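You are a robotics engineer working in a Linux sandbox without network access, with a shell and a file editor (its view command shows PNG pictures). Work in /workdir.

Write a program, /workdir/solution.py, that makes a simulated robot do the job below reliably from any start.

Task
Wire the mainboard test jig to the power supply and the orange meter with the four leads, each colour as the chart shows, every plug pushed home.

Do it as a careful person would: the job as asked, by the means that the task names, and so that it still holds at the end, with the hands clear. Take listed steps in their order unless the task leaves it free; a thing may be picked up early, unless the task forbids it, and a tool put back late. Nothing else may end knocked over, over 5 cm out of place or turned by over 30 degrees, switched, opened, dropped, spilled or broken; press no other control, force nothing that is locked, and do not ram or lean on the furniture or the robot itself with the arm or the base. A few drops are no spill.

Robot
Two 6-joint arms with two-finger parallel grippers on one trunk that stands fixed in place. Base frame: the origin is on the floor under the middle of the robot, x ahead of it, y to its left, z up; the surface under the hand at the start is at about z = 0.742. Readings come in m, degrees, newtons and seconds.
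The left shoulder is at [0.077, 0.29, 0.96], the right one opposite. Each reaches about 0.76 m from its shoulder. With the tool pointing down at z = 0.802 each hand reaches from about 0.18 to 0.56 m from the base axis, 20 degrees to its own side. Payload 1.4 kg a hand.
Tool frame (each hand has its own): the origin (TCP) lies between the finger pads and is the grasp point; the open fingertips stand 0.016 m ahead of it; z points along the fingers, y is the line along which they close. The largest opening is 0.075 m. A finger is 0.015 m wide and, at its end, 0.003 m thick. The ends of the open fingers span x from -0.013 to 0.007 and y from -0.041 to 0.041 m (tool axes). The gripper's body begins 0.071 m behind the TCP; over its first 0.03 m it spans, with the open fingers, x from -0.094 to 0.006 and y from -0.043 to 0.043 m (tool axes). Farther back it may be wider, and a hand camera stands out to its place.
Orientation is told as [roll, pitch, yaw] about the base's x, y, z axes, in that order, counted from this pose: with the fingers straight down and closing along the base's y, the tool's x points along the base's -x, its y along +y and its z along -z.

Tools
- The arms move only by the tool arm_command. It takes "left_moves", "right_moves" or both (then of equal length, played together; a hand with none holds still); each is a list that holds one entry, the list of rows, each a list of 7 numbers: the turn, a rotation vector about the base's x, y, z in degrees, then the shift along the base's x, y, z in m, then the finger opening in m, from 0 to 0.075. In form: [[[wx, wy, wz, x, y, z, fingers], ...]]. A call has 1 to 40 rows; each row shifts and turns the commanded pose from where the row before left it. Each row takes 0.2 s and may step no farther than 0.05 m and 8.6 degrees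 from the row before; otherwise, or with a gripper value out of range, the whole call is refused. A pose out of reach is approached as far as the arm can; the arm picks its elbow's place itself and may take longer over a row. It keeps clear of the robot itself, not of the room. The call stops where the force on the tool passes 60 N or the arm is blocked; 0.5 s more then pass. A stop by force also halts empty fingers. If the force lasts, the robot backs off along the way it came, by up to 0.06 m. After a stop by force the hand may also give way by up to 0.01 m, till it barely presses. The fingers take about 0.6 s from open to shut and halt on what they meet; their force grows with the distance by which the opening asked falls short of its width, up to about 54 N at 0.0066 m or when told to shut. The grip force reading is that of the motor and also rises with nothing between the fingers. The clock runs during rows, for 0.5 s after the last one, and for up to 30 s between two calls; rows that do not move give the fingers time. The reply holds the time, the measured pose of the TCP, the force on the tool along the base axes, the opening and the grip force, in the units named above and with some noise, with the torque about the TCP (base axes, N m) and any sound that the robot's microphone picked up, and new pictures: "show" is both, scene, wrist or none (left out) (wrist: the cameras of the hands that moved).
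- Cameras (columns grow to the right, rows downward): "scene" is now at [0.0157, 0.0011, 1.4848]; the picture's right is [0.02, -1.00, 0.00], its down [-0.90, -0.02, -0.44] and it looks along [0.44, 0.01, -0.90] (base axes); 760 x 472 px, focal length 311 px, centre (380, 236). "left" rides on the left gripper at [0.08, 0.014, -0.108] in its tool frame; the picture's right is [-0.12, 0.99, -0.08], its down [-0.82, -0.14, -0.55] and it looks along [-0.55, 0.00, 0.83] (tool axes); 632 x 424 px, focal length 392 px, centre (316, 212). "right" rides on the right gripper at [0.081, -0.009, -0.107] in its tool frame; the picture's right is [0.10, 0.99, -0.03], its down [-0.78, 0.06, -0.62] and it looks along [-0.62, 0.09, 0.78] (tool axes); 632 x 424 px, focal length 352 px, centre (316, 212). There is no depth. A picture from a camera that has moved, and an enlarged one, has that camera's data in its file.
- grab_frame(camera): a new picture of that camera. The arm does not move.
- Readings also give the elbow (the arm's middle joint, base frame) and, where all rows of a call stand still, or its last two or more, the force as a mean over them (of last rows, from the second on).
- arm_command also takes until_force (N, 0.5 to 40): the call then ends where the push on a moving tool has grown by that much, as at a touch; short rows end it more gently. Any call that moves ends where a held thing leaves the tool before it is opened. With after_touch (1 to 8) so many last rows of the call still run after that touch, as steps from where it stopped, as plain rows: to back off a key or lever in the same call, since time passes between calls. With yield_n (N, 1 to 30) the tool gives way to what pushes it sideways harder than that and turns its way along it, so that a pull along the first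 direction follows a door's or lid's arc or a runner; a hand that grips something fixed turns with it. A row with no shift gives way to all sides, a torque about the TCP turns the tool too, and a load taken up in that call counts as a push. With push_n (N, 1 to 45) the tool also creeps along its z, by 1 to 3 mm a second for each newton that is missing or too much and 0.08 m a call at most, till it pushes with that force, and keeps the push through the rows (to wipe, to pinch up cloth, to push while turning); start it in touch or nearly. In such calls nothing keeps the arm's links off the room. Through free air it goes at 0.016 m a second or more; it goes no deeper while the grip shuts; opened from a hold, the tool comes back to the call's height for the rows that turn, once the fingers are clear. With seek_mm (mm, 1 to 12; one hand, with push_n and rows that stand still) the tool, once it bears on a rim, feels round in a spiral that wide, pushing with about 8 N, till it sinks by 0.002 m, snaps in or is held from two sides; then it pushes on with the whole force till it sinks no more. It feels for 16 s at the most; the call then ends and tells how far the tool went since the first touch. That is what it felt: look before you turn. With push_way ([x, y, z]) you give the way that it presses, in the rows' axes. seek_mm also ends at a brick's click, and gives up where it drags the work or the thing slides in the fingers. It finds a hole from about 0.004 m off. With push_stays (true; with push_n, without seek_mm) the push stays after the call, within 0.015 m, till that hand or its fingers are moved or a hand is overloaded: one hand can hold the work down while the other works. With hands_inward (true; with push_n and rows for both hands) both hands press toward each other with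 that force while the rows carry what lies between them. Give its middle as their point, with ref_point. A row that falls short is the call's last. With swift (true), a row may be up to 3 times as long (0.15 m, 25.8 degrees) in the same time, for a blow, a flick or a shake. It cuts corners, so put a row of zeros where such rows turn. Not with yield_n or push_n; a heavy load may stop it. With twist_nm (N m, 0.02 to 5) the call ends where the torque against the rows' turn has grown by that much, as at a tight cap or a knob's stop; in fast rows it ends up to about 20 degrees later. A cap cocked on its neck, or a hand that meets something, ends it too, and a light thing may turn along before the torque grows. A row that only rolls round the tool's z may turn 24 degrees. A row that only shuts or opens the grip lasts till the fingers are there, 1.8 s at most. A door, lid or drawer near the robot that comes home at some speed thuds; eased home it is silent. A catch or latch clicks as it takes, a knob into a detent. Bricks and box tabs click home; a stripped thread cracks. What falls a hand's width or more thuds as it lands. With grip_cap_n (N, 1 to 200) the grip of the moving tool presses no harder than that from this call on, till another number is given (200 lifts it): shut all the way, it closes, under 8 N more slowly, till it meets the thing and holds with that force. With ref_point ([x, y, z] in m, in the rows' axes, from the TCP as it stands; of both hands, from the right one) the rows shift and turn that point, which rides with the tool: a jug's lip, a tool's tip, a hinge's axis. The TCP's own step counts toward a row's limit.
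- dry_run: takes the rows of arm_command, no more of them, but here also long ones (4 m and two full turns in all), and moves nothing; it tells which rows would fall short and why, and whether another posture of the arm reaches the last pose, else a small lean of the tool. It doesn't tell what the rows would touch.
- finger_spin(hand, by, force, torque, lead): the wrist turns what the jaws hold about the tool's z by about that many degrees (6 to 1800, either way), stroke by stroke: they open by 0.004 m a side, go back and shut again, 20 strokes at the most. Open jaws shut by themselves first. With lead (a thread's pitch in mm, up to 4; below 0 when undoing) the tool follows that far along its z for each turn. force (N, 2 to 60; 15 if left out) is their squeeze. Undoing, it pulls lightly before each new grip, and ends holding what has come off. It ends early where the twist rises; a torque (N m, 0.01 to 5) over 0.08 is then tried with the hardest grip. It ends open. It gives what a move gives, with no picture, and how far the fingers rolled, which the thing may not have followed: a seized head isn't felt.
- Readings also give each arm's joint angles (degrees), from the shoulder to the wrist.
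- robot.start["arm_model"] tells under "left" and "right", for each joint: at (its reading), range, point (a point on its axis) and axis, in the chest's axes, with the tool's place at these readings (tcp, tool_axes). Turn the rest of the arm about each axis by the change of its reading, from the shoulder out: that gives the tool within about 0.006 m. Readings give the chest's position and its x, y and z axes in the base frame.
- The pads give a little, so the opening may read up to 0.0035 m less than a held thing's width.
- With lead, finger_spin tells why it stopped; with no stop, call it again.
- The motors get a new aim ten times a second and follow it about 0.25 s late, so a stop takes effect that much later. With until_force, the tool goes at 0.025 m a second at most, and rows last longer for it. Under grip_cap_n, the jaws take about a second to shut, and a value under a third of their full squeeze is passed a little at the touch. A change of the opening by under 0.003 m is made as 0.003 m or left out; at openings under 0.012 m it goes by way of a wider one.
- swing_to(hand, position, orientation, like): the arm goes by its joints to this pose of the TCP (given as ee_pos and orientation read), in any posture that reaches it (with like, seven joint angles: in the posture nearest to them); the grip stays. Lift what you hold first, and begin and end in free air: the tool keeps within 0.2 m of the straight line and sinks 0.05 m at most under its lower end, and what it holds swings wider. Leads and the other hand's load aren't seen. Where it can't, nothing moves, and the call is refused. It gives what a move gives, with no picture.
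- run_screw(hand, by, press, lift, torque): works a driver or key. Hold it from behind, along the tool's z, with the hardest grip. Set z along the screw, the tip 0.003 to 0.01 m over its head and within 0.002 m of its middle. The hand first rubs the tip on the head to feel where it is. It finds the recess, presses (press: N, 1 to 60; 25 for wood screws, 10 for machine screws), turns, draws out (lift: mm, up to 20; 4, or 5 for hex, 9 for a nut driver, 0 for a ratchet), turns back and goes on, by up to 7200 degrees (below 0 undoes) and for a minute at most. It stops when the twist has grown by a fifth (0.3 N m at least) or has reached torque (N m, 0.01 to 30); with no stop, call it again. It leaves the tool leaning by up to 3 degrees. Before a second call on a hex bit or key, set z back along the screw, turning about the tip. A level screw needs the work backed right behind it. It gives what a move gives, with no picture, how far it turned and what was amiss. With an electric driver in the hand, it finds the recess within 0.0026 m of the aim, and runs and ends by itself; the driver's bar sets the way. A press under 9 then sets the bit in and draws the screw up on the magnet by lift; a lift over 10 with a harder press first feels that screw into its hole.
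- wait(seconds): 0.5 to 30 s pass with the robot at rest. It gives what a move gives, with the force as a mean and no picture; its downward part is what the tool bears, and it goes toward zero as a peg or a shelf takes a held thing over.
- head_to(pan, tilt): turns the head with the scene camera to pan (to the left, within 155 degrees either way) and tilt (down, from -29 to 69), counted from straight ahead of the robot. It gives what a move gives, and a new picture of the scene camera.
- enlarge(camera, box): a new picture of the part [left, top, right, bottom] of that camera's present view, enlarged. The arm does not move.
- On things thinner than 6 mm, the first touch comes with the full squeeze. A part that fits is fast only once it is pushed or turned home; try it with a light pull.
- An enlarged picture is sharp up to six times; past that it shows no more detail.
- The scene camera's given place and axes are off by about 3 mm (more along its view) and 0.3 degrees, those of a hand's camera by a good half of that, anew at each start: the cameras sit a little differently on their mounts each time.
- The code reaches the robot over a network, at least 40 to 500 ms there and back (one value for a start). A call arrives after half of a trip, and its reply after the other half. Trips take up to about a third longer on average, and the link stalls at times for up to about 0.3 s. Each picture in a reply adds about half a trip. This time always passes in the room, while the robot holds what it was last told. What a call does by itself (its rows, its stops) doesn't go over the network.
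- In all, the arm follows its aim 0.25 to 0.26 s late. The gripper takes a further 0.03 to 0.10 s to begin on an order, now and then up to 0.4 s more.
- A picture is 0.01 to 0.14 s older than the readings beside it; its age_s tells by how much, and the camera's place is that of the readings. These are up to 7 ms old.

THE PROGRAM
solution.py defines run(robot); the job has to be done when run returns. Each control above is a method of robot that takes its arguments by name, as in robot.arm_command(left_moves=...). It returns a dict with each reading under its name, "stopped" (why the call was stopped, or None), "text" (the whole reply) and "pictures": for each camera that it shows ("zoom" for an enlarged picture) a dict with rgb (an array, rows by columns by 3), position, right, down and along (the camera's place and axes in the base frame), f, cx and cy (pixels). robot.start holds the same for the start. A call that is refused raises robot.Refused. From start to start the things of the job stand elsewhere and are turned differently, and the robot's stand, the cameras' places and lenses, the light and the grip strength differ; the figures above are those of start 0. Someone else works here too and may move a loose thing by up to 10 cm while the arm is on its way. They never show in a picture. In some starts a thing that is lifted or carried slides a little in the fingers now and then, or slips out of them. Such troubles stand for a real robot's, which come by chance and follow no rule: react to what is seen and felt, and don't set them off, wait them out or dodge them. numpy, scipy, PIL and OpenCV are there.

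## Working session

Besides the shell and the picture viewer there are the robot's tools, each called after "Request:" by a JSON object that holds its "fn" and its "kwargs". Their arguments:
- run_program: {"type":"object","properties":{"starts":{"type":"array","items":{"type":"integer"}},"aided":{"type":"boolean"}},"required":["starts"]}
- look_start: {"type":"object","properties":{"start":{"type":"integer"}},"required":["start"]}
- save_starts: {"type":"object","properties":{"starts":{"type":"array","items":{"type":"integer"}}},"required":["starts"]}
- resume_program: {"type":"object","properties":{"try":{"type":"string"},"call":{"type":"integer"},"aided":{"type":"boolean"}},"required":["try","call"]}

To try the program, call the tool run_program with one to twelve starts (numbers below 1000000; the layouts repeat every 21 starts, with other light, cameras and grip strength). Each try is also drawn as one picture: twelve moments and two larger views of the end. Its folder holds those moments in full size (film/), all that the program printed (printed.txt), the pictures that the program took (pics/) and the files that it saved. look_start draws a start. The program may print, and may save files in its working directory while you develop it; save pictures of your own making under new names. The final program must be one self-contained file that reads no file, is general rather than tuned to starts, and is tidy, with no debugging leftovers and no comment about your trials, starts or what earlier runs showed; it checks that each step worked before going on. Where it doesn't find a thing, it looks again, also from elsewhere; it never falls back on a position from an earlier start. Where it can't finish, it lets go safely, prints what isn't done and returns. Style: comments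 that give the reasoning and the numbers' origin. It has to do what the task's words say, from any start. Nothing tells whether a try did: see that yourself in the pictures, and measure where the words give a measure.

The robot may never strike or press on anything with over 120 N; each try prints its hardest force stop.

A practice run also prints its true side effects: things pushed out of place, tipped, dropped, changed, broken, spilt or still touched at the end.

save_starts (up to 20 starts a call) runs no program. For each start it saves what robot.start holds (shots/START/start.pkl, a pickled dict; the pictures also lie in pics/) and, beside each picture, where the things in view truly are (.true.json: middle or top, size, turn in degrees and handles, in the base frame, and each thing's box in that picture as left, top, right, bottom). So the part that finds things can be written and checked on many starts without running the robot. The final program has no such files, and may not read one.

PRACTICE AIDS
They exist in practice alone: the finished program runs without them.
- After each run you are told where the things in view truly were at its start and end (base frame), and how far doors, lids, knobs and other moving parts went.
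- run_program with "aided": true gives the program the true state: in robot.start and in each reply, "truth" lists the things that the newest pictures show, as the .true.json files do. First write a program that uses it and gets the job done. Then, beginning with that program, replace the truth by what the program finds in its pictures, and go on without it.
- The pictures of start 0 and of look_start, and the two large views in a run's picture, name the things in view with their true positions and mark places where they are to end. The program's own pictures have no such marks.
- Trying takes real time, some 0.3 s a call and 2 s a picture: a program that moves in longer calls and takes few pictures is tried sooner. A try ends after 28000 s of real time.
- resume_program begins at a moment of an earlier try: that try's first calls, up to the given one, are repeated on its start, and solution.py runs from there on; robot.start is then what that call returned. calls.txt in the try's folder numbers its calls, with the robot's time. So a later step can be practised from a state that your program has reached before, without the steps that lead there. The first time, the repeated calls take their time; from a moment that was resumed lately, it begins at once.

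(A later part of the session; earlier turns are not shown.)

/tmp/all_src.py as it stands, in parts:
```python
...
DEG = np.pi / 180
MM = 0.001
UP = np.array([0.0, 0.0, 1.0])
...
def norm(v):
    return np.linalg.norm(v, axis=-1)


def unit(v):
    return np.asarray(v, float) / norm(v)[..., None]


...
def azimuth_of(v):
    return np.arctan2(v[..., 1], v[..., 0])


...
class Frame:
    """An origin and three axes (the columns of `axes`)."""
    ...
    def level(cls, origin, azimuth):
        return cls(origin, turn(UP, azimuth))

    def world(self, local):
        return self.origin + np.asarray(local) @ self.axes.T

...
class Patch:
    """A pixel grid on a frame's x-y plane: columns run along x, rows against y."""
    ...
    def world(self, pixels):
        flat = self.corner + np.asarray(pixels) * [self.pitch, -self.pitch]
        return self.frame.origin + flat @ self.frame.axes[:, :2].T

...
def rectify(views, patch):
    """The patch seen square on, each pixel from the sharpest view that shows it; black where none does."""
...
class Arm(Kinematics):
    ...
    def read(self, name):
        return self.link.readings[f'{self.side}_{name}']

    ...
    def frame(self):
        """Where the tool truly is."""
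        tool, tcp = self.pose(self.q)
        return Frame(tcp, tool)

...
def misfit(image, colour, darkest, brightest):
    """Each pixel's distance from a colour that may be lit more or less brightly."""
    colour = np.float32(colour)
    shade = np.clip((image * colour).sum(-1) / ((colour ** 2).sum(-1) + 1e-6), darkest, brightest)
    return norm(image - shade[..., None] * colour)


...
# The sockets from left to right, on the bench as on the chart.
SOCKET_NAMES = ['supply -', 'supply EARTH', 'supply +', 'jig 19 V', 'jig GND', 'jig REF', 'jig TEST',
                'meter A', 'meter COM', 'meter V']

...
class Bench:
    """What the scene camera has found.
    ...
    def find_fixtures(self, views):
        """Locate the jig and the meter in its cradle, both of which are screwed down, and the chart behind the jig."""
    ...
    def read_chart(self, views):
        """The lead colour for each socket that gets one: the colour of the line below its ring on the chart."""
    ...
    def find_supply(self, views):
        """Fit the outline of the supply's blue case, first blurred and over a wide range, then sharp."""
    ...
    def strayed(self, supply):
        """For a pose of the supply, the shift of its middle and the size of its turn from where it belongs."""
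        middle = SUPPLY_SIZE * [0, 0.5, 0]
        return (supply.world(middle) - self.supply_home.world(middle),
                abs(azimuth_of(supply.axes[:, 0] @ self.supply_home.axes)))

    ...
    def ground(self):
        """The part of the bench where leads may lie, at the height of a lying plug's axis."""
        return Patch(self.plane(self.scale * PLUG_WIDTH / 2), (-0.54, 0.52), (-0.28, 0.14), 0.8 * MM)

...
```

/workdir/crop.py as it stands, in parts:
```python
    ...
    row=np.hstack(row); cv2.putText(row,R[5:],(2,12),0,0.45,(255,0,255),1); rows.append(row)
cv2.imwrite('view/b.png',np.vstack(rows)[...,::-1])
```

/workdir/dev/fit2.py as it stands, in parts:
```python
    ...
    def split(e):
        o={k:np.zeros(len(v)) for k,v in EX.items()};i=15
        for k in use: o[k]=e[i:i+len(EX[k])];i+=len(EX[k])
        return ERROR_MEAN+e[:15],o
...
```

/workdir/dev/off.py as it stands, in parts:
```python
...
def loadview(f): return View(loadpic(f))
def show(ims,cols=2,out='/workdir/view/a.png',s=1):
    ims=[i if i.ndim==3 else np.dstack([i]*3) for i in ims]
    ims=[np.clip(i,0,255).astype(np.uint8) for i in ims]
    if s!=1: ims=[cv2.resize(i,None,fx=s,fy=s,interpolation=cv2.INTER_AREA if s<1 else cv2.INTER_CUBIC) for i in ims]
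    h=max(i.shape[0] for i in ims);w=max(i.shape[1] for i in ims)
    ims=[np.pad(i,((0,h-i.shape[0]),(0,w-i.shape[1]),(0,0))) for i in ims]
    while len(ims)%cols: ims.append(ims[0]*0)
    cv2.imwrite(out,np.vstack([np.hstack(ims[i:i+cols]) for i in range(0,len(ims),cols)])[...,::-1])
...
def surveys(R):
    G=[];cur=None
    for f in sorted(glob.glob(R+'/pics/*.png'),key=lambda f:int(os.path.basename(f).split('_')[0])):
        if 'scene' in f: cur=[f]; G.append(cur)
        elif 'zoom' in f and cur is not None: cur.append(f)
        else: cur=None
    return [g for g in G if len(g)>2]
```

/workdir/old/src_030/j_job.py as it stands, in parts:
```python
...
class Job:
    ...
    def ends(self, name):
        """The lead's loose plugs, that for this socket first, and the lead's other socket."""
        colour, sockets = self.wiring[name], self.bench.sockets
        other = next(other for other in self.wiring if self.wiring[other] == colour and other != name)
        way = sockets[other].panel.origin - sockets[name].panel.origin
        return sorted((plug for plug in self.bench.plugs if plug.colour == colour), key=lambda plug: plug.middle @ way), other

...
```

Request:
{"fn": "run_program", "kwargs": {"starts": [52,53,54,56,57,58,59,60,61,62,74,75]}}

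```text
start 52: the program ran to its end; ended at 1241 s after 684 calls; force stops 0; side effects: none; picture: runs/085_start52/film.png
truly, at the start (base frame, m): red patch lead middle [0.344, 0.053, 0.744]; red banana plug middle [0.325, 0.276, 0.747], turned 6.0 degrees; red banana plug middle [0.437, -0.141, 0.747], turned 49.0 degrees; yellow patch lead middle [0.366, -0.186, 0.744]; yellow banana plug middle [0.421, 0.023, 0.747], turned -8.0 degrees; yellow banana plug middle [0.437, -0.355, 0.747], turned 71.0 degrees; black patch lead middle [0.298, 0.125, 0.744]; black banana plug middle [0.271, 0.361, 0.747], turned 6.0 degrees; black banana plug middle [0.325, -0.111, 0.747], turned 6.0 degrees; blue patch lead middle [0.252, -0.095, 0.743]; blue banana plug middle [0.266, 0.132, 0.747], turned 11.0 degrees; blue banana plug middle [0.278, -0.303, 0.747], turned 42.0 degrees; small power supply middle [0.482, 0.319, 0.806], turned -27.0 degrees; orange meter middle [0.536, -0.269, 0.759], turned -85.0 degrees
truly, at the end (base frame, m): red patch lead middle [0.43, 0.092, 0.777]; red banana plug middle [0.456, 0.12, 0.778], turned 71.0 degrees; red banana plug middle [0.48, 0.236, 0.775], turned -22.0 degrees; yellow patch lead middle [0.47, -0.195, 0.813]; yellow banana plug middle [0.483, -0.301, 0.782], turned -69.0 degrees; yellow banana plug middle [0.474, -0.088, 0.778], turned -132.0 degrees; black patch lead middle [0.404, 0.085, 0.778]; black banana plug middle [0.461, 0.06, 0.778], turned 63.0 degrees; black banana plug middle [0.417, 0.269, 0.775], turned 151.0 degrees; blue patch lead middle [0.536, -0.165, 0.837]; blue banana plug middle [0.469, -0.029, 0.778], turned 50.0 degrees; blue banana plug middle [0.481, -0.274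, 0.782], turned -81.0 degrees
All eight plugs are home.

start 53: the program ran to its end; ended at 1369 s after 766 calls; force stops 0; side effects: none; picture: runs/085_start53/film.png
truly, at the start (base frame, m): red patch lead middle [0.372, 0.139, 0.735]; red banana plug middle [0.301, 0.361, 0.737], turned 19.0 degrees; red banana plug middle [0.441, -0.084, 0.737], turned 18.0 degrees; yellow patch lead middle [0.406, -0.04, 0.735]; yellow banana plug middle [0.395, 0.186, 0.737], turned 24.0 degrees; yellow banana plug middle [0.463, -0.259, 0.737], turned 31.0 degrees; black patch lead middle [0.321, 0.148, 0.736]; black banana plug middle [0.23, 0.32, 0.737], turned 85.0 degrees; black banana plug middle [0.329, -0.081, 0.737], turned 15.0 degrees; blue patch lead middle [0.354, 0.072, 0.735]; blue banana plug middle [0.341, 0.304, 0.737], turned -4.0 degrees; blue banana plug middle [0.382, -0.16, 0.737], turned 5.0 degrees; small power supply middle [0.455, 0.369, 0.792], turned -54.0 degrees; orange meter middle [0.574, -0.147, 0.749], turned -78.0 degrees
truly, at the end (base frame, m): red patch lead middle [0.35, 0.209, 0.772]; red banana plug middle [0.418, 0.301, 0.763], turned 127.0 degrees; red banana plug middle [0.449, 0.222, 0.766], turned -37.0 degrees; yellow patch lead middle [0.473, -0.045, 0.778]; yellow banana plug middle [0.529, -0.183, 0.77], turned 130.0 degrees; yellow banana plug middle [0.491, 0.032, 0.766], turned -61.0 degrees; black patch lead middle [0.345, 0.235, 0.758]; black banana plug middle [0.379, 0.355, 0.764], turned -54.0 degrees; black banana plug middle [0.461, 0.168, 0.766], turned -30.0 degrees; blue patch lead middle [0.551, -0.032, 0.84]; blue banana plug middle [0.479, 0.086, 0.766], turned -54.0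 degrees; blue banana plug middle [0.524, -0.158, 0.77], turned 114.0 degrees
All eight plugs are home.

start 54: the program ran to its end; ended at 1288 s after 695 calls; force stops 0; side effects: none; picture: runs/085_start54/film.png
truly, at the start (base frame, m): red patch lead middle [0.445, 0.115, 0.74]; red banana plug middle [0.452, 0.34, 0.74], turned -29.0 degrees; red banana plug middle [0.511, -0.074, 0.74], turned 43.0 degrees; yellow patch lead middle [0.436, 0.025, 0.739]; yellow banana plug middle [0.36, 0.224, 0.74], turned 46.0 degrees; yellow banana plug middle [0.44, -0.208, 0.74], turned 4.0 degrees; black patch lead middle [0.394, 0.196, 0.737]; black banana plug middle [0.372, 0.408, 0.74], turned -45.0 degrees; black banana plug middle [0.396, -0.018, 0.74], turned -36.0 degrees; blue patch lead middle [0.304, 0.051, 0.736]; blue banana plug middle [0.323, 0.263, 0.74], turned -37.0 degrees; blue banana plug middle [0.383, -0.159, 0.74], turned 0.0 degrees; small power supply middle [0.553, 0.424, 0.797], turned -103.0 degrees; orange meter middle [0.599, -0.155, 0.752], turned -87.0 degrees
truly, at the end (base frame, m): red patch lead middle [0.451, 0.306, 0.763]; red banana plug middle [0.531, 0.232, 0.77], turned 81.0 degrees; red banana plug middle [0.474, 0.407, 0.767], turned -103.0 degrees; yellow patch lead middle [0.504, -0.068, 0.789]; yellow banana plug middle [0.543, 0.031, 0.77], turned -29.0 degrees; yellow banana plug middle [0.547, -0.184, 0.774], turned -160.0 degrees; black patch lead middle [0.451, 0.316, 0.761]; black banana plug middle [0.535, 0.175, 0.77], turned 140.0 degrees; black banana plug middle [0.49, 0.475, 0.767], turned 76.0 degrees; blue patch lead middle [0.503, -0.003, 0.796]; blue banana plug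 middle [0.545, -0.158, 0.774], turned 98.0 degrees; blue banana plug middle [0.54, 0.088, 0.77], turned -66.0 degrees
All eight plugs are home.

start 56: the program ran to its end; ended at 1556 s after 1008 calls; force stops 0; side effects: none; picture: runs/085_start56/film.png
truly, at the start (base frame, m): red patch lead middle [0.472, 0.287, 0.741]; red banana plug middle [0.355, 0.458, 0.744], turned 69.0 degrees; red banana plug middle [0.48, 0.061, 0.744], turned -16.0 degrees; yellow patch lead middle [0.408, 0.031, 0.741]; yellow banana plug middle [0.41, 0.221, 0.744], turned -42.0 degrees; yellow banana plug middle [0.543, -0.146, 0.744], turned 51.0 degrees; black patch lead middle [0.415, 0.378, 0.741]; black banana plug middle [0.389, 0.612, 0.744], turned 2.0 degrees; black banana plug middle [0.453, 0.145, 0.744], turned 10.0 degrees; blue patch lead middle [0.325, 0.014, 0.74]; blue banana plug middle [0.294, 0.241, 0.744], turned 22.0 degrees; blue banana plug middle [0.385, -0.19, 0.744], turned 56.0 degrees; small power supply middle [0.538, 0.514, 0.801], turned -102.0 degrees; orange meter middle [0.639, -0.047, 0.757], turned -78.0 degrees
truly, at the end (base frame, m): red patch lead middle [0.447, 0.416, 0.765]; red banana plug middle [0.516, 0.327, 0.774], turned 99.0 degrees; red banana plug middle [0.46, 0.495, 0.772], turned 79.0 degrees; yellow patch lead middle [0.547, 0.056, 0.795]; yellow banana plug middle [0.592, -0.084, 0.778], turned 129.0 degrees; yellow banana plug middle [0.557, 0.128, 0.774], turned -55.0 degrees; black patch lead middle [0.437, 0.411, 0.784]; black banana plug middle [0.527, 0.27, 0.775], turned 150.0 degrees; black banana plug middle [0.474, 0.563, 0.771], turned -101.0 degrees; blue patch lead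 middle [0.538, 0.093, 0.787]; blue banana plug middle [0.586, -0.059, 0.778], turned 123.0 degrees; blue banana plug middle [0.545, 0.185, 0.774], turned -53.0 degrees
All eight plugs are home.

start 57: the program ran to its end; ended at 1663 s after 844 calls; force stops 0; side effects: none; picture: runs/085_start57/film.png
truly, at the start (base frame, m): red patch lead middle [0.439, 0.239, 0.744]; red banana plug middle [0.384, 0.47, 0.747], turned 16.0 degrees; red banana plug middle [0.494, 0.008, 0.747], turned 14.0 degrees; yellow patch lead middle [0.375, 0.184, 0.744]; yellow banana plug middle [0.326, 0.392, 0.747], turned 42.0 degrees; yellow banana plug middle [0.464, -0.007, 0.747], turned 56.0 degrees; black patch lead middle [0.401, 0.3, 0.744]; black banana plug middle [0.32, 0.501, 0.747], turned 45.0 degrees; black banana plug middle [0.438, 0.069, 0.747], turned 11.0 degrees; blue patch lead middle [0.368, 0.064, 0.744]; blue banana plug middle [0.321, 0.256, 0.747], turned 52.0 degrees; blue banana plug middle [0.397, -0.125, 0.747], turned 62.0 degrees; small power supply middle [0.509, 0.527, 0.805], turned -96.0 degrees
truly, at the end (base frame, m): red patch lead middle [0.459, 0.391, 0.772]; red banana plug middle [0.519, 0.348, 0.78], turned 103.0 degrees; red banana plug middle [0.432, 0.499, 0.775], turned -96.0 degrees; yellow patch lead middle [0.639, 0.023, 0.81]; yellow banana plug middle [0.566, 0.146, 0.778], turned 67.0 degrees; yellow banana plug middle [0.604, -0.064, 0.782], turned -63.0 degrees; black patch lead middle [0.444, 0.407, 0.777]; black banana plug middle [0.533, 0.29, 0.778], turned 94.0 degrees; black banana plug middle [0.439, 0.57, 0.775], turned 83.0 degrees; blue patch lead middle [0.547, 0.11, 0.793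]; blue banana plug middle [0.598, -0.038, 0.782], turned 103.0 degrees; blue banana plug middle [0.553, 0.204, 0.778], turned -37.0 degrees
Not done: the plug in jig 19 V stands out.

start 58: the program ran to its end; ended at 1335 s after 699 calls; force stops 0; side effects: none; picture: runs/085_start58/film.png
truly, at the start (base frame, m): red patch lead middle [0.415, -0.019, 0.744]; red banana plug middle [0.394, 0.197, 0.746], turned 38.0 degrees; red banana plug middle [0.41, -0.252, 0.746], turned -5.0 degrees; yellow patch lead middle [0.335, -0.003, 0.743]; yellow banana plug middle [0.36, 0.197, 0.746], turned -37.0 degrees; yellow banana plug middle [0.37, -0.202, 0.746], turned -33.0 degrees; black patch lead middle [0.418, 0.053, 0.746]; black banana plug middle [0.508, 0.251, 0.746], turned -40.0 degrees; black banana plug middle [0.45, -0.151, 0.746], turned 29.0 degrees; blue patch lead middle [0.379, -0.197, 0.742]; blue banana plug middle [0.359, 0.019, 0.746], turned 27.0 degrees; blue banana plug middle [0.355, -0.408, 0.746], turned 9.0 degrees; orange meter middle [0.511, -0.333, 0.757], turned -99.0 degrees; small power supply middle [0.624, 0.229, 0.802], turned -106.0 degrees
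truly, at the end (base frame, m): red patch lead middle [0.448, 0.14, 0.78]; red banana plug middle [0.546, 0.216, 0.772], turned 74.0 degrees; red banana plug middle [0.531, 0.059, 0.775], turned -60.0 degrees; yellow patch lead middle [0.485, -0.264, 0.816]; yellow banana plug middle [0.498, -0.138, 0.775], turned 34.0 degrees; yellow banana plug middle [0.454, -0.349, 0.779], turned -76.0 degrees; black patch lead middle [0.489, 0.14, 0.774]; black banana plug middle [0.522, 0.003, 0.775], turned 64.0 degrees; black banana plug middle [0.565, 0.282, 0.772], turned -105.0 degrees; blue patch lead middle [0.545, -0.219, 0.809]; blue banana plug middle [0.508, -0.082, 0.775], turned 108.0 degrees; blue banana plug middle [0.458, -0.324, 0.779], turned -92.0 degrees
All eight plugs are home.

start 59: the program ran to its end; ended at 1294 s after 709 calls; force stops 0; side effects: none; picture: runs/085_start59/film.png
truly, at the start (base frame, m): red patch lead middle [0.39, 0.024, 0.743]; red banana plug middle [0.368, 0.254, 0.746], turned 6.0 degrees; red banana plug middle [0.395, -0.21, 0.746], turned 6.0 degrees; yellow patch lead middle [0.349, -0.079, 0.743]; yellow banana plug middle [0.421, 0.141, 0.746], turned -27.0 degrees; yellow banana plug middle [0.366, -0.305, 0.746], turned 24.0 degrees; black patch lead middle [0.414, 0.079, 0.743]; black banana plug middle [0.435, 0.308, 0.746], turned -28.0 degrees; black banana plug middle [0.421, -0.157, 0.746], turned 2.0 degrees; blue patch lead middle [0.274, -0.267, 0.743]; blue banana plug middle [0.299, -0.053, 0.746], turned -24.0 degrees; blue banana plug middle [0.355, -0.479, 0.746], turned 20.0 degrees; small power supply middle [0.534, 0.203, 0.801], turned -131.0 degrees; orange meter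 middle [0.5, -0.384, 0.758], turned -95.0 degrees
truly, at the end (base frame, m): red patch lead middle [0.455, 0.076, 0.773]; red banana plug middle [0.49, 0.006, 0.775], turned 62.0 degrees; red banana plug middle [0.458, 0.224, 0.772], turned 50.0 degrees; yellow patch lead middle [0.441, -0.255, 0.796]; yellow banana plug middle [0.445, -0.404, 0.779], turned 70.0 degrees; yellow banana plug middle [0.473, -0.19, 0.775], turned -83.0 degrees; black patch lead middle [0.457, 0.118, 0.774]; black banana plug middle [0.485, -0.049, 0.775], turned 56.0 degrees; black banana plug middle [0.502, 0.275, 0.772], turned 50.0 degrees; blue patch lead middle [0.51, -0.283, 0.834]; blue banana plug middle [0.478, -0.134, 0.775], turned 39.0 degrees; blue banana plug middle [0.448, -0.379, 0.779], turned 171.0 degrees; door lever middle [0.153, 0.585, 1.021], turned to -0.0 degrees (shut 0.0, open 40.0)
truly, parts that move: door lever turns from 0 (shut) to 40 (open) degrees: -0 at the start, -0 to -0 on the way, -0 at the end
All eight plugs are home.

start 60: the program ran to its end; ended at 1332 s after 802 calls; force stops 0; side effects: none; picture: runs/085_start60/film.png
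truly, at the start (base frame, m): red patch lead middle [0.497, 0.076, 0.752]; red banana plug middle [0.486, 0.309, 0.756], turned -20.0 degrees; red banana plug middle [0.531, -0.157, 0.756], turned -3.0 degrees; yellow patch lead middle [0.448, -0.115, 0.752]; yellow banana plug middle [0.473, 0.099, 0.756], turned -24.0 degrees; yellow banana plug middle [0.455, -0.335, 0.756], turned -32.0 degrees; black patch lead middle [0.389, 0.084, 0.755]; black banana plug middle [0.388, 0.294, 0.756], turned -32.0 degrees; black banana plug middle [0.402, -0.135, 0.756], turned 7.0 degrees; blue patch lead middle [0.381, 0.088, 0.753]; blue banana plug middle [0.348, 0.304, 0.756], turned -31.0 degrees; blue banana plug middle [0.416, -0.138, 0.756], turned 11.0 degrees; small power supply middle [0.599, 0.344, 0.813], turned -58.0 degrees; orange meter middle [0.629, -0.225, 0.768], turned -86.0 degrees
truly, at the end (base frame, m): red patch lead middle [0.497, 0.152, 0.78]; red banana plug middle [0.557, 0.164, 0.786], turned 85.0 degrees; red banana plug middle [0.556, 0.275, 0.783], turned 123.0 degrees; yellow patch lead middle [0.574, -0.173, 0.82]; yellow banana plug middle [0.571, -0.041, 0.786], turned 55.0 degrees; yellow banana plug middle [0.576, -0.255, 0.79], turned -78.0 degrees; black patch lead middle [0.465, 0.184, 0.791]; black banana plug middle [0.561, 0.105, 0.786], turned 143.0 degrees; black banana plug middle [0.518, 0.335, 0.783], turned -58.0 degrees; blue patch lead middle [0.562, -0.088, 0.829]; blue banana plug middle [0.575, -0.228, 0.79], turned 106.0 degrees; blue banana plug middle [0.567, 0.018, 0.786], turned -152.0 degrees
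All eight plugs are home.

start 61: the program ran to its end; ended at 1504 s after 755 calls; force stops 0; side effects: none; picture: runs/085_start61/film.png
truly, at the start (base frame, m): red patch lead middle [0.49, 0.15, 0.751]; red banana plug middle [0.434, 0.361, 0.754], turned 57.0 degrees; red banana plug middle [0.546, -0.075, 0.754], turned 4.0 degrees; yellow patch lead middle [0.416, 0.069, 0.751]; yellow banana plug middle [0.378, 0.302, 0.754], turned 9.0 degrees; yellow banana plug middle [0.427, -0.166, 0.754], turned -2.0 degrees; black patch lead middle [0.383, 0.208, 0.752]; black banana plug middle [0.325, 0.411, 0.754], turned -24.0 degrees; black banana plug middle [0.47, 0.005, 0.754], turned -6.0 degrees; blue patch lead middle [0.384, -0.033, 0.751]; blue banana plug middle [0.33, 0.182, 0.754], turned -26.0 degrees; blue banana plug middle [0.505, -0.209, 0.755], turned 78.0 degrees; small power supply middle [0.516, 0.465, 0.81], turned -41.0 degrees
truly, at the end (base frame, m): red patch lead middle [0.437, 0.242, 0.792]; red banana plug middle [0.492, 0.389, 0.781], turned 138.0 degrees; red banana plug middle [0.522, 0.234, 0.784], turned -37.0 degrees; yellow patch lead middle [0.602, -0.039, 0.813]; yellow banana plug middle [0.602, -0.174, 0.787], turned -53.0 degrees; yellow banana plug middle [0.565, 0.039, 0.784], turned -62.0 degrees; black patch lead middle [0.426, 0.255, 0.776]; black banana plug middle [0.534, 0.179, 0.784], turned 150.0 degrees; black banana plug middle [0.441, 0.435, 0.781], turned -42.0 degrees; blue patch lead middle [0.583, -0.016, 0.8]; blue banana plug middle [0.552, 0.095, 0.784], turned 124.0 degrees; blue banana plug middle [0.596, -0.149, 0.787], turned -65.0 degrees
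All eight plugs are home.

start 62: the program ran to its end; ended at 1212 s after 726 calls; force stops 0; side effects: none; picture: runs/085_start62/film.png
truly, at the start (base frame, m): red patch lead middle [0.382, 0.015, 0.739]; red banana plug middle [0.291, 0.202, 0.741], turned 7.0 degrees; red banana plug middle [0.384, -0.174, 0.741], turned -54.0 degrees; yellow patch lead middle [0.406, -0.028, 0.737]; yellow banana plug middle [0.385, 0.178, 0.741], turned 23.0 degrees; yellow banana plug middle [0.349, -0.238, 0.741], turned 2.0 degrees; black patch lead middle [0.379, 0.143, 0.738]; black banana plug middle [0.35, 0.343, 0.741], turned 49.0 degrees; black banana plug middle [0.341, -0.087, 0.741], turned -14.0 degrees; blue patch lead middle [0.257, 0.018, 0.735]; blue banana plug middle [0.274, 0.215, 0.741], turned -48.0 degrees; blue banana plug middle [0.303, -0.186, 0.741], turned -32.0 degrees; small power supply middle [0.533, 0.364, 0.799], turned -131.0 degrees; orange meter middle [0.531, -0.258, 0.753], turned -90.0 degrees
truly, at the end (base frame, m): red patch lead middle [0.41, 0.277, 0.771]; red banana plug middle [0.487, 0.136, 0.771], turned 129.0 degrees; red banana plug middle [0.459, 0.383, 0.768], turned -131.0 degrees; yellow patch lead middle [0.472, -0.143, 0.787]; yellow banana plug middle [0.476, -0.284, 0.775], turned 19.0 degrees; yellow banana plug middle [0.486, -0.071, 0.771], turned -66.0 degrees; black patch lead middle [0.457, 0.267, 0.785]; black banana plug middle [0.506, 0.436, 0.768], turned 50.0 degrees; black banana plug middle [0.487, 0.077, 0.771], turned -43.0 degrees; blue patch lead middle [0.463, -0.102, 0.781]; blue banana plug middle [0.476, -0.258, 0.775], turned 102.0 degrees; blue banana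 plug middle [0.486, -0.012, 0.771], turned -49.0 degrees
All eight plugs are home.

start 74: the program ran to its end; ended at 2028 s after 1179 calls; force stops 0; side effects: none; picture: runs/085_start74/film.png
truly, at the start (base frame, m): red patch lead middle [0.373, 0.139, 0.735]; red banana plug middle [0.301, 0.36, 0.737], turned 19.0 degrees; red banana plug middle [0.441, -0.084, 0.737], turned 18.0 degrees; yellow patch lead middle [0.406, -0.04, 0.735]; yellow banana plug middle [0.395, 0.183, 0.737], turned 28.0 degrees; yellow banana plug middle [0.463, -0.258, 0.737], turned 30.0 degrees; black patch lead middle [0.321, 0.148, 0.736]; black banana plug middle [0.23, 0.32, 0.737], turned 85.0 degrees; black banana plug middle [0.329, -0.081, 0.737], turned 14.0 degrees; blue patch lead middle [0.355, 0.072, 0.735]; blue banana plug middle [0.342, 0.304, 0.737], turned -4.0 degrees; blue banana plug middle [0.382, -0.16, 0.737], turned 5.0 degrees; small power supply middle [0.455, 0.369, 0.792], turned -54.0 degrees; orange meter middle [0.574, -0.147, 0.749], turned -78.0 degrees
truly, at the end (base frame, m): red patch lead middle [0.363, 0.196, 0.76]; red banana plug middle [0.422, 0.294, 0.763], turned 130.0 degrees; red banana plug middle [0.449, 0.222, 0.766], turned -34.0 degrees; yellow patch lead middle [0.471, -0.06, 0.789]; yellow banana plug middle [0.529, -0.183, 0.77], turned 130.0 degrees; yellow banana plug middle [0.491, 0.032, 0.766], turned -60.0 degrees; black patch lead middle [0.382, 0.282, 0.771]; black banana plug middle [0.379, 0.345, 0.764], turned -50.0 degrees; black banana plug middle [0.461, 0.168, 0.766], turned -30.0 degrees; blue patch lead middle [0.473, -0.014, 0.775]; blue banana plug middle [0.523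, -0.159, 0.77], turned 119.0 degrees
supply -: the pin did not meet the panel where it should, so the plug or the panel has shifted.
supply -: the pin did not meet the panel where it should, so the plug or the panel has shifted.
All eight plugs are home.

start 75: the program ran to its end; ended at 1224 s after 700 calls; force stops 0; side effects: none; picture: runs/085_start75/film.png
truly, at the start (base frame, m): red patch lead middle [0.447, 0.116, 0.739]; red banana plug middle [0.45, 0.344, 0.74], turned -21.0 degrees; red banana plug middle [0.512, -0.075, 0.74], turned 42.0 degrees; yellow patch lead middle [0.435, 0.026, 0.739]; yellow banana plug middle [0.36, 0.224, 0.74], turned 47.0 degrees; yellow banana plug middle [0.441, -0.205, 0.74], turned 8.0 degrees; black patch lead middle [0.394, 0.196, 0.737]; black banana plug middle [0.371, 0.409, 0.74], turned -44.0 degrees; black banana plug middle [0.396, -0.018, 0.74], turned -36.0 degrees; blue patch lead middle [0.304, 0.052, 0.736]; blue banana plug middle [0.323, 0.263, 0.74], turned -38.0 degrees; blue banana plug middle [0.382, -0.157, 0.74], turned -3.0 degrees; small power supply middle [0.552, 0.425, 0.797], turned -103.0 degrees; orange meter middle [0.599, -0.155, 0.752], turned -87.0 degrees
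truly, at the end (base frame, m): red patch lead middle [0.456, 0.292, 0.768]; red banana plug middle [0.531, 0.233, 0.77], turned 81.0 degrees; red banana plug middle [0.474, 0.407, 0.767], turned 76.0 degrees; yellow patch lead middle [0.538, -0.095, 0.8]; yellow banana plug middle [0.547, -0.184, 0.774], turned -59.0 degrees; yellow banana plug middle [0.543, 0.031, 0.77], turned -28.0 degrees; black patch lead middle [0.455, 0.322, 0.771]; black banana plug middle [0.49, 0.475, 0.766], turned 70.0 degrees; black banana plug middle [0.535, 0.175, 0.77], turned 141.0 degrees; blue patch lead middle [0.521, -0.009, 0.777]; blue banana plug middle [0.546, -0.158, 0.774], turned 55.0 degrees; blue banana plug middle [0.54, 0.089, 0.77], turned -65.0 degrees
All eight plugs are home.
```

```bash
cd /workdir && cp solution.py old/final_085.py && ls runs/085_start57 runs/085_start57/film && ls runs/085_start57/pics | tail -8 && cat t31.py && cat sm.sh ends.py
```

```text
runs/085_start57:
calls.txt
film
film.png
pics
printed.txt
solution.py

runs/085_start57/film:
00_0s.png
01_50s.png
02_126s.png
03_214s.png
04_330s.png
05_589s.png
06_704s.png
07_904s.png
08_1080s.png
09_1231s.png
10_1600s.png
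11_1663s.png
894_zoom.json
894_zoom.png
895_zoom.json
895_zoom.png
896_zoom.json
896_zoom.png
897_zoom.json
897_zoom.png
exec(open('dev/off.py').read())
import re
def state(R,s):
    L=pickle.load(open(R+'/log.pkl','rb')); t=open(R+'/printed.txt').read()
    c=int(re.search(r'KEPT %s at call (\d+)'%s,t)[1])
    j=load_job(R+'/%s.pkl'%s); j.link.readings=[r for n,a,r in L[:c+1] if 'left_ee_pos' in r][-1]
    j.link.snaps=j.link.pops=0
    if not hasattr(j,'turns'): j.turns=0; j.bench.misses=[]
    return j
if __name__=='__main__':
    new=hand_shape
    def old(o):
        c,r=new(o); c=c.copy(); c[-2:,1]=0; return c,r
    for n in (105,106,107,108,109,110,111,112,113,114,94):
        R=(glob.glob('runs/065_start%d'%n)+glob.glob('runs/063_start%d'%n))[0]
        j=state(R,'s0'); out=[]
        for hand_shape in (old,new):
            out.append([round(float(min((o.cost for o in j.options(k)),default=20)),1) for k in j.wiring])
        print(n,out)
for R in $(ls -d runs/$1_start* | sort -t t -k3 -n); do echo "== $R"; grep -v "^ \|KEPT\|^mount\|^cal" $R/printed.txt | cut -c1-150 | grep -v "^\(jig\|supply\|meter\) [A-Za-z0-9+ -]* \(red\|black\|blue\|yellow\) \[" | head -30; done; python3 ends.py $(ls -d runs/$1_start* | sort -t t -k3 -n)
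exec(open('/workdir/dev/off.py').read())
ims=[]
for R in sys.argv[1:]:
    G=surveys(R); k=max(int(os.path.basename(f)[1:-4]) for f in glob.glob(R+'/s*.pkl')); job=load_job(R+'/s%d.pkl'%k); b=job.bench
    P=Patch(b.ground().frame,(-0.5,0.45),(-0.25,0.2),1.3*MM); im=rectify([loadview(f) for f in G[-1]],P); cv2.putText(im,R[5:],(10,330),0,0.8,(255,0,255),2); ims.append(im)
    c=[0,0.07,0]; print(R,'supply moved',norm(b.supply.world(c)-job.bench.supply_home.world(c)).round(3),round(azimuth_of(b.supply.axes[:,0]@job.bench.supply_home.axes)/DEG))
show(ims,2)
```

View /workdir/runs/085_start74/film.png

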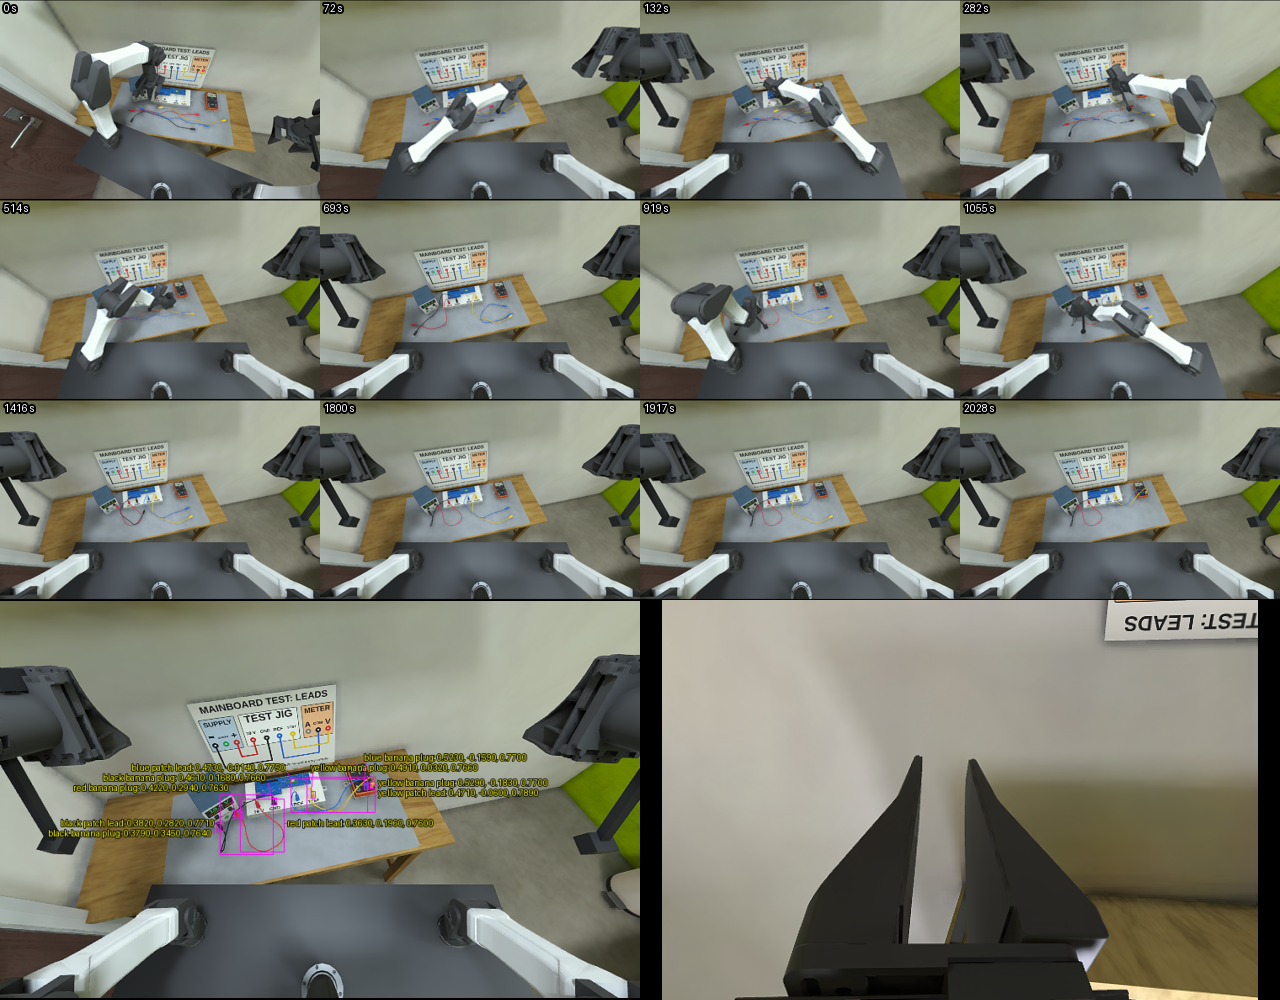

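```bash
cd /workdir && cat dev/off.py; tail -5 runs/085_start57/calls.txt | cut -c1-300
```

```text
import sys,json,glob,os,pickle,time
import numpy as np, cv2
np.set_printoptions(precision=4,suppress=True,linewidth=220)
_src=''.join(open(f).read() for f in sorted(glob.glob('/workdir/src/*.py')))
open('/tmp/all_src.py','w').write(_src)
exec(compile(_src,'/tmp/all_src.py','exec'))
def loadpic(f):
    p=json.load(open(f[:-4]+'.json')); p['rgb']=cv2.imread(f)[...,::-1].copy(); return p
def loadview(f): return View(loadpic(f))
def show(ims,cols=2,out='/workdir/view/a.png',s=1):
    ims=[i if i.ndim==3 else np.dstack([i]*3) for i in ims]
    ims=[np.clip(i,0,255).astype(np.uint8) for i in ims]
    if s!=1: ims=[cv2.resize(i,None,fx=s,fy=s,interpolation=cv2.INTER_AREA if s<1 else cv2.INTER_CUBIC) for i in ims]
    h=max(i.shape[0] for i in ims);w=max(i.shape[1] for i in ims)
    ims=[np.pad(i,((0,h-i.shape[0]),(0,w-i.shape[1]),(0,0))) for i in ims]
    while len(ims)%cols: ims.append(ims[0]*0)
    cv2.imwrite(out,np.vstack([np.hstack(ims[i:i+cols]) for i in range(0,len(ims),cols)])[...,::-1])
def survey_data(n,run='020'):
    d=f'/workdir/runs/{run}_start{n}'
    Z=[loadview(f) for f in sorted(glob.glob(d+'/pics/*zoom.png'))]
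    whole=loadview(sorted(glob.glob(d+'/pics/*scene.png'))[-1])
    log=pickle.load(open(d+'/log.pkl','rb'))
    return whole,Z,log[4][2]['truth']
def shot_truth(n):
    j=json.load(open(glob.glob(f'/workdir/shots/{n%21}/**/*scene*.true.json',recursive=True)[0])); return j if isinstance(j,list) else j.get('things',j)
def bench_of(n):
    whole,Z,truth=survey_data(n)
    b=Bench(None); b.height=np.median([t['foot_top_z'][0] for t in truth if 'plug' in t['name']])
    V=[whole]+Z; b.find_fixtures(V); b.wiring=b.read_chart(V); b.survey(V)
    return b,V,truth
def overlay(b):
    P=b.ground(); im=np.full(P.shape+(3,),200.0)
    for c,m in b.maps.items(): im+=m[...,None]*(np.array(LEAD_COLOURS[c])*140-im)
    im=np.uint8(im)
    for p in b.plugs:
        a=P.pixel(p.middle).astype(int);e=P.pixel(p.middle+0.04*heading(p.azimuth)).astype(int)
        cv2.line(im,tuple(a),tuple(e),(0,160,0),2);cv2.putText(im,'%.2f'%p.score,tuple(a+[0,-15]),0,0.8,(150,0,150),2)
    return im
class FakeRobot:
    class Refused(Exception): pass
    def __init__(s,n): s.start=pickle.load(open(f'/workdir/shots/{n%21}/start.pkl','rb'))
def fake_arm(n,side):
    class A(Arm):
        fq=Arm.PARK
        @property
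        def q(s): return s.fq
        def move(s,path,rest=0): s.path=path; s.fq=path[-1]
    return A(Link(FakeRobot(n)),side)
def scat(x,y,c=None,w=270,h=170,yr=None,line=False):
    im=np.full((h,w,3),255,np.uint8);x=np.asarray(x);y=np.asarray(y);y0,y1=(y.min(),y.max()) if yr is None else (np.median(y)-yr,np.median(y)+yr)
    P=np.c_[10+(w-20)*(x-x.min())/(np.ptp(x)+1e-9),h-14-(h-28)*(y-y0)/(y1-y0+1e-9)].astype(int)
    for i,p in enumerate(P): cv2.circle(im,tuple(p),3,(220,0,0) if c is None or c[i] else (0,0,220),-1)
    if line: cv2.polylines(im,[P.astype(np.int32)],False,(0,0,0))
    cv2.putText(im,'x %.2f..%.2f y %.2f..%.2f'%(x.min(),x.max(),y0,y1),(3,11),0,0.38,(0,0,0));im[-1]=0;im[:,-1]=0;return im
def bench_any(n):
    if n!=10: return bench_of(n or 21)[0]
    V=[loadview(f) for f in sorted(glob.glob(f'/workdir/runs/021_start10/pics/*.png'))[3:12]]
    b=Bench(None);b.height=0.741;b.find_fixtures(V);b.wiring=b.read_chart(V);b.survey(V);return b
def benches():
    if not os.path.exists('/tmp/benches.pkl'):
        B=[bench_any(n) for n in range(11)]
        for b in B: b.views=None
        pickle.dump(B,open('/tmp/benches.pkl','wb'))
    return pickle.load(open('/tmp/benches.pkl','rb'))
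import types
def load_job(path):
    m=types.ModuleType('solmod'); m.__dict__.update(globals()); sys.modules['solmod']=m
    j=pickle.load(open(path,'rb'))
    if hasattr(j,'supply_at_first'): j.bench.supply_home=j.supply_at_first
    return j
def sights(R):
    fs=sorted(glob.glob(R+"/pics/*.png"),key=lambda f:int(os.path.basename(f).split("_")[0]))
    return [(a,b) for a,b in zip(fs,fs[1:]) if ('left' in a or 'right' in a) and 'zoom' in b][4:]
def surveys(R):
    G=[];cur=None
    for f in sorted(glob.glob(R+'/pics/*.png'),key=lambda f:int(os.path.basename(f).split('_')[0])):
        if 'scene' in f: cur=[f]; G.append(cur)
        elif 'zoom' in f and cur is not None: cur.append(f)
        else: cur=None
    return [g for g in G if len(g)>2]
840 1660.3 s enlarge
841 1660.7 s enlarge
842 1661.2 s enlarge
843 1661.7 s enlarge
844 1662.2 s enlarge
```

```bash
cd /workdir && cat > fin.py <<'E'
# close-ups and supply shift for runs of the final build:  fin.py RUN n:plug_z ...
exec(open('dev/off.py').read())
names=['supply -','supply +','jig 19 V','jig GND','jig REF','jig TEST','meter COM','meter V']
rows=[];ends=[]
for a in sys.argv[2:]:
    n,z=a.split(':'); R='runs/%s_start%s'%(sys.argv[1],n); G=surveys(R)
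    b=Bench(types.SimpleNamespace(pops=0)); b.height=int(z)*MM-6*MM
    V=[loadview(f) for f in G[0]]; b.find_fixtures(V); w=b.read_chart([loadview(f) for g in G[:3] for f in g])
    b.mat=np.median(rectify(V,Patch(b.frame,(-0.3,0.3),(-0.2,-0.06),3*MM)),axis=(0,1)); b.find_supply(V); b.supply_home=b.supply
    V=[loadview(f) for f in G[-1]]; b.find_supply(V); s,t=b.strayed(b.supply); print(R,'supply moved %.0f mm %.0f deg'%(norm(s)/MM,t/DEG),[w[k] for k in names]); row=[]
    for name in names:
        panel=b.sockets[name].panel; eye=V[0].frame.origin
        mid=panel.world(0.012*UP); ray=unit(eye-mid); across=unit(np.cross(panel.axes[:,2],ray))
        row.append(rectify(V,Patch(Frame(mid,np.transpose([across,np.cross(ray,across),ray])),(-0.022,0.022),(-0.02,0.012),0.3*MM)))
    row=np.hstack(row); cv2.putText(row,n,(2,14),0,0.5,(255,0,255),2); rows.append(row)
    im=rectify(V,Patch(b.ground().frame,(-0.45,0.45),(-0.25,0.2),2*MM)); cv2.putText(im,n,(5,215),0,0.6,(255,0,255),2); ends.append(im)
show(rows,1,'view/b.png'); show(ends,3)
E
python3 fin.py 085 52:747 53:737 54:740 56:744 57:747 58:746 59:746 60:756 61:754 62:741 74:737 75:740
```

```text
runs/085_start52 supply moved 0 mm 0 deg ['black', 'red', 'red', 'black', 'blue', 'yellow', 'blue', 'yellow']
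runs/085_start53 supply moved 0 mm 0 deg ['black', 'red', 'red', 'black', 'blue', 'yellow', 'blue', 'yellow']
runs/085_start54 supply moved 0 mm 0 deg ['black', 'red', 'red', 'black', 'blue', 'yellow', 'blue', 'yellow']
runs/085_start56 supply moved 0 mm 0 deg ['black', 'red', 'red', 'black', 'blue', 'yellow', 'blue', 'yellow']
runs/085_start57 supply moved 0 mm 0 deg ['black', 'red', 'red', 'black', 'blue', 'yellow', 'blue', 'yellow']
runs/085_start58 supply moved 0 mm 0 deg ['black', 'red', 'red', 'black', 'blue', 'yellow', 'blue', 'yellow']
runs/085_start59 supply moved 0 mm 0 deg ['black', 'red', 'red', 'black', 'blue', 'yellow', 'blue', 'yellow']
runs/085_start60 supply moved 0 mm 0 deg ['black', 'red', 'red', 'black', 'blue', 'yellow', 'blue', 'yellow']
runs/085_start61 supply moved 1 mm 2 deg ['black', 'red', 'red', 'black', 'blue', 'yellow', 'blue', 'yellow']
runs/085_start62 supply moved 7 mm 0 deg ['black', 'red', 'red', 'black', 'blue', 'yellow', 'blue', 'yellow']
runs/085_start74 supply moved 4 mm 4 deg ['black', 'red', 'red', 'black', 'blue', 'yellow', 'blue', 'yellow']
runs/085_start75 supply moved 0 mm 0 deg ['black', 'red', 'red', 'black', 'blue', 'yellow', 'blue', 'yellow']
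```

View /workdir/view/b.png

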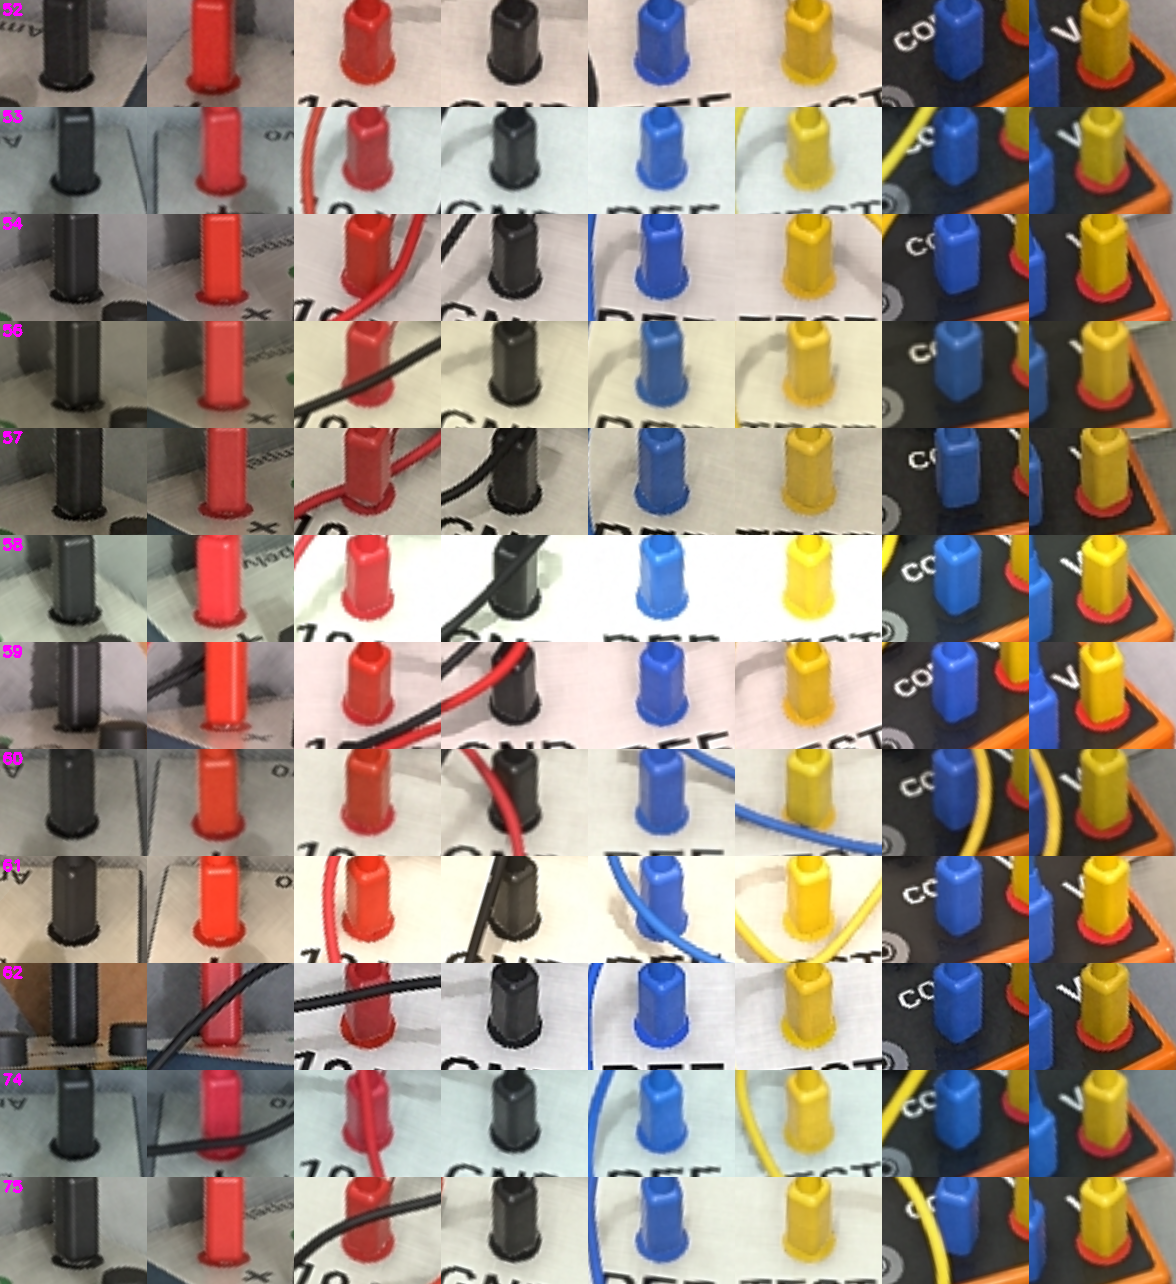

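View /workdir/view/a.png

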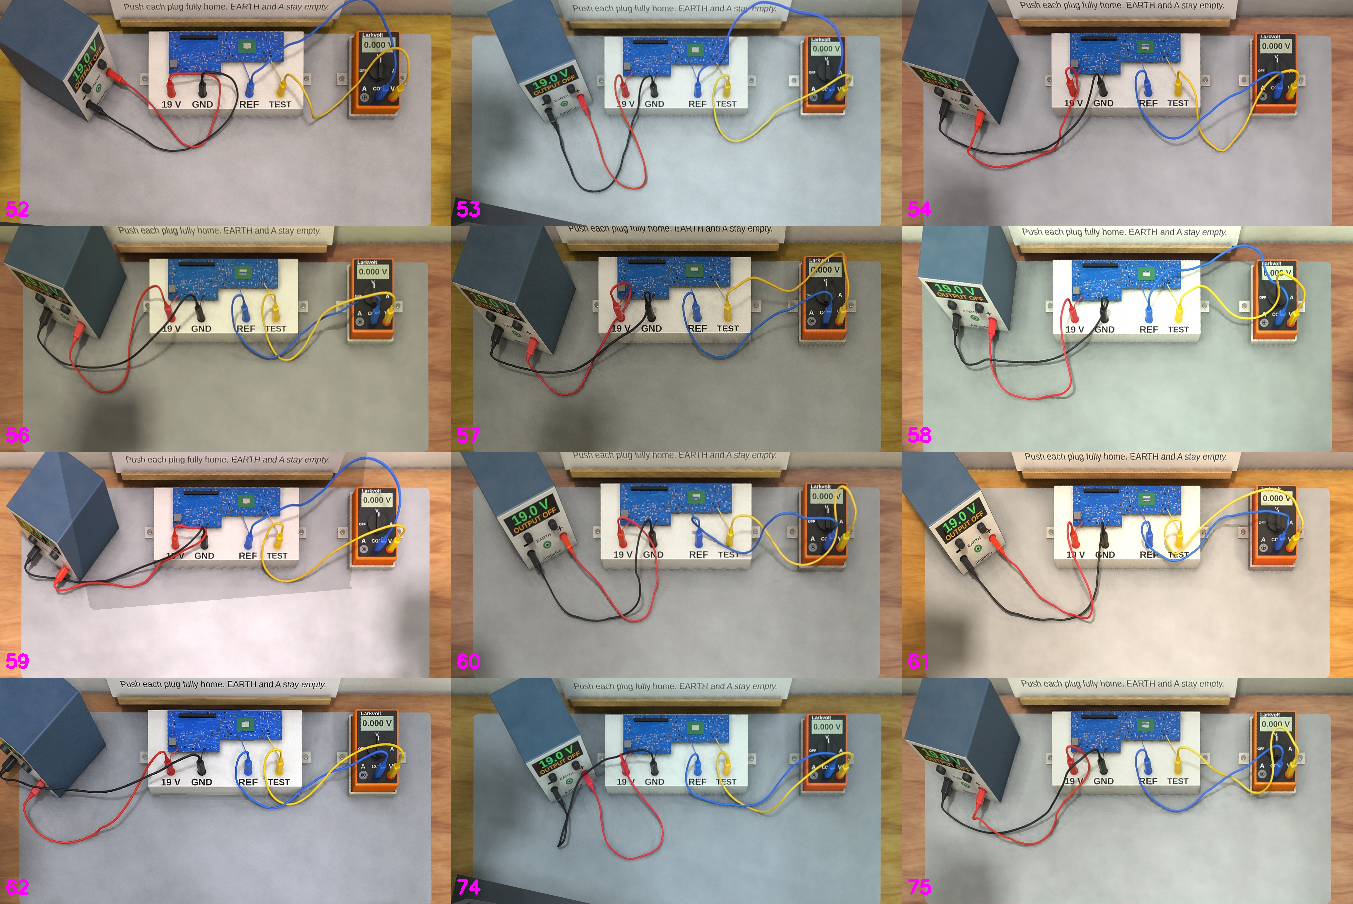

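```bash
cd /workdir && cat > t63.py <<'E'
exec(open('dev/off.py').read())
def change(b,V,name):
    panel=b.sockets[name].panel; facing=Frame.level(panel.origin,azimuth_of(b.eye-panel.origin))
    c=rectify(V,Patch(facing,(-8*MM,b.scale*4*MM),(-2*MM,2*MM),0.25*MM)).mean(0)/b.mat
    return misfit(c[-16:],np.median(c,axis=0),0.7,1.4).max()
for a in '52:747 53:737 54:740 56:744 58:746 59:746 60:756 61:754 62:741 74:737 75:740 57:747'.split():
    n,z=a.split(':'); R='runs/085_start'+n; G=surveys(R)
    b=Bench(None); b.height=int(z)*MM-6*MM; V=[loadview(f) for f in G[0]]; b.find_fixtures(V)
    V=[loadview(f) for f in G[-1]]; b.mat=np.median(rectify(V,Patch(b.frame,(-0.3,0.3),(-0.2,-0.06),3*MM)),axis=(0,1))
    print(n,[round(float(change(b,V,k)),2) for k in SOCKET_NAMES[3:7]])
ims=[]
for i,g in enumerate(G[-14:]):
    V=[loadview(f) for f in g]; im=rectify(V,Patch(b.sockets['jig 19 V'].panel,(-0.04,0.05),(-0.035,0.055),0.35*MM))
    cv2.putText(im,'%d %.2f'%(i,change(b,V,'jig 19 V')),(3,16),0,0.55,(255,0,255),2); ims.append(im)
show(ims,5)
E
python3 t63.py
```

```text
52 [0.03, 0.01, 0.02, 0.03]
53 [0.03, 0.01, 0.01, 0.02]
54 [0.07, 0.0, 0.01, 0.01]
56 [0.11, 0.0, 0.01, 0.02]
58 [0.02, 0.0, 0.01, 0.05]
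59 [0.01, 0.0, 0.02, 0.02]
60 [0.04, 0.11, 0.02, 0.13]
61 [0.01, 0.0, 0.06, 0.02]
62 [0.02, 0.0, 0.03, 0.05]
74 [0.01, 0.01, 0.02, 0.01]
75 [0.02, 0.0, 0.01, 0.03]
57 [0.34, 0.01, 0.02, 0.04]
```

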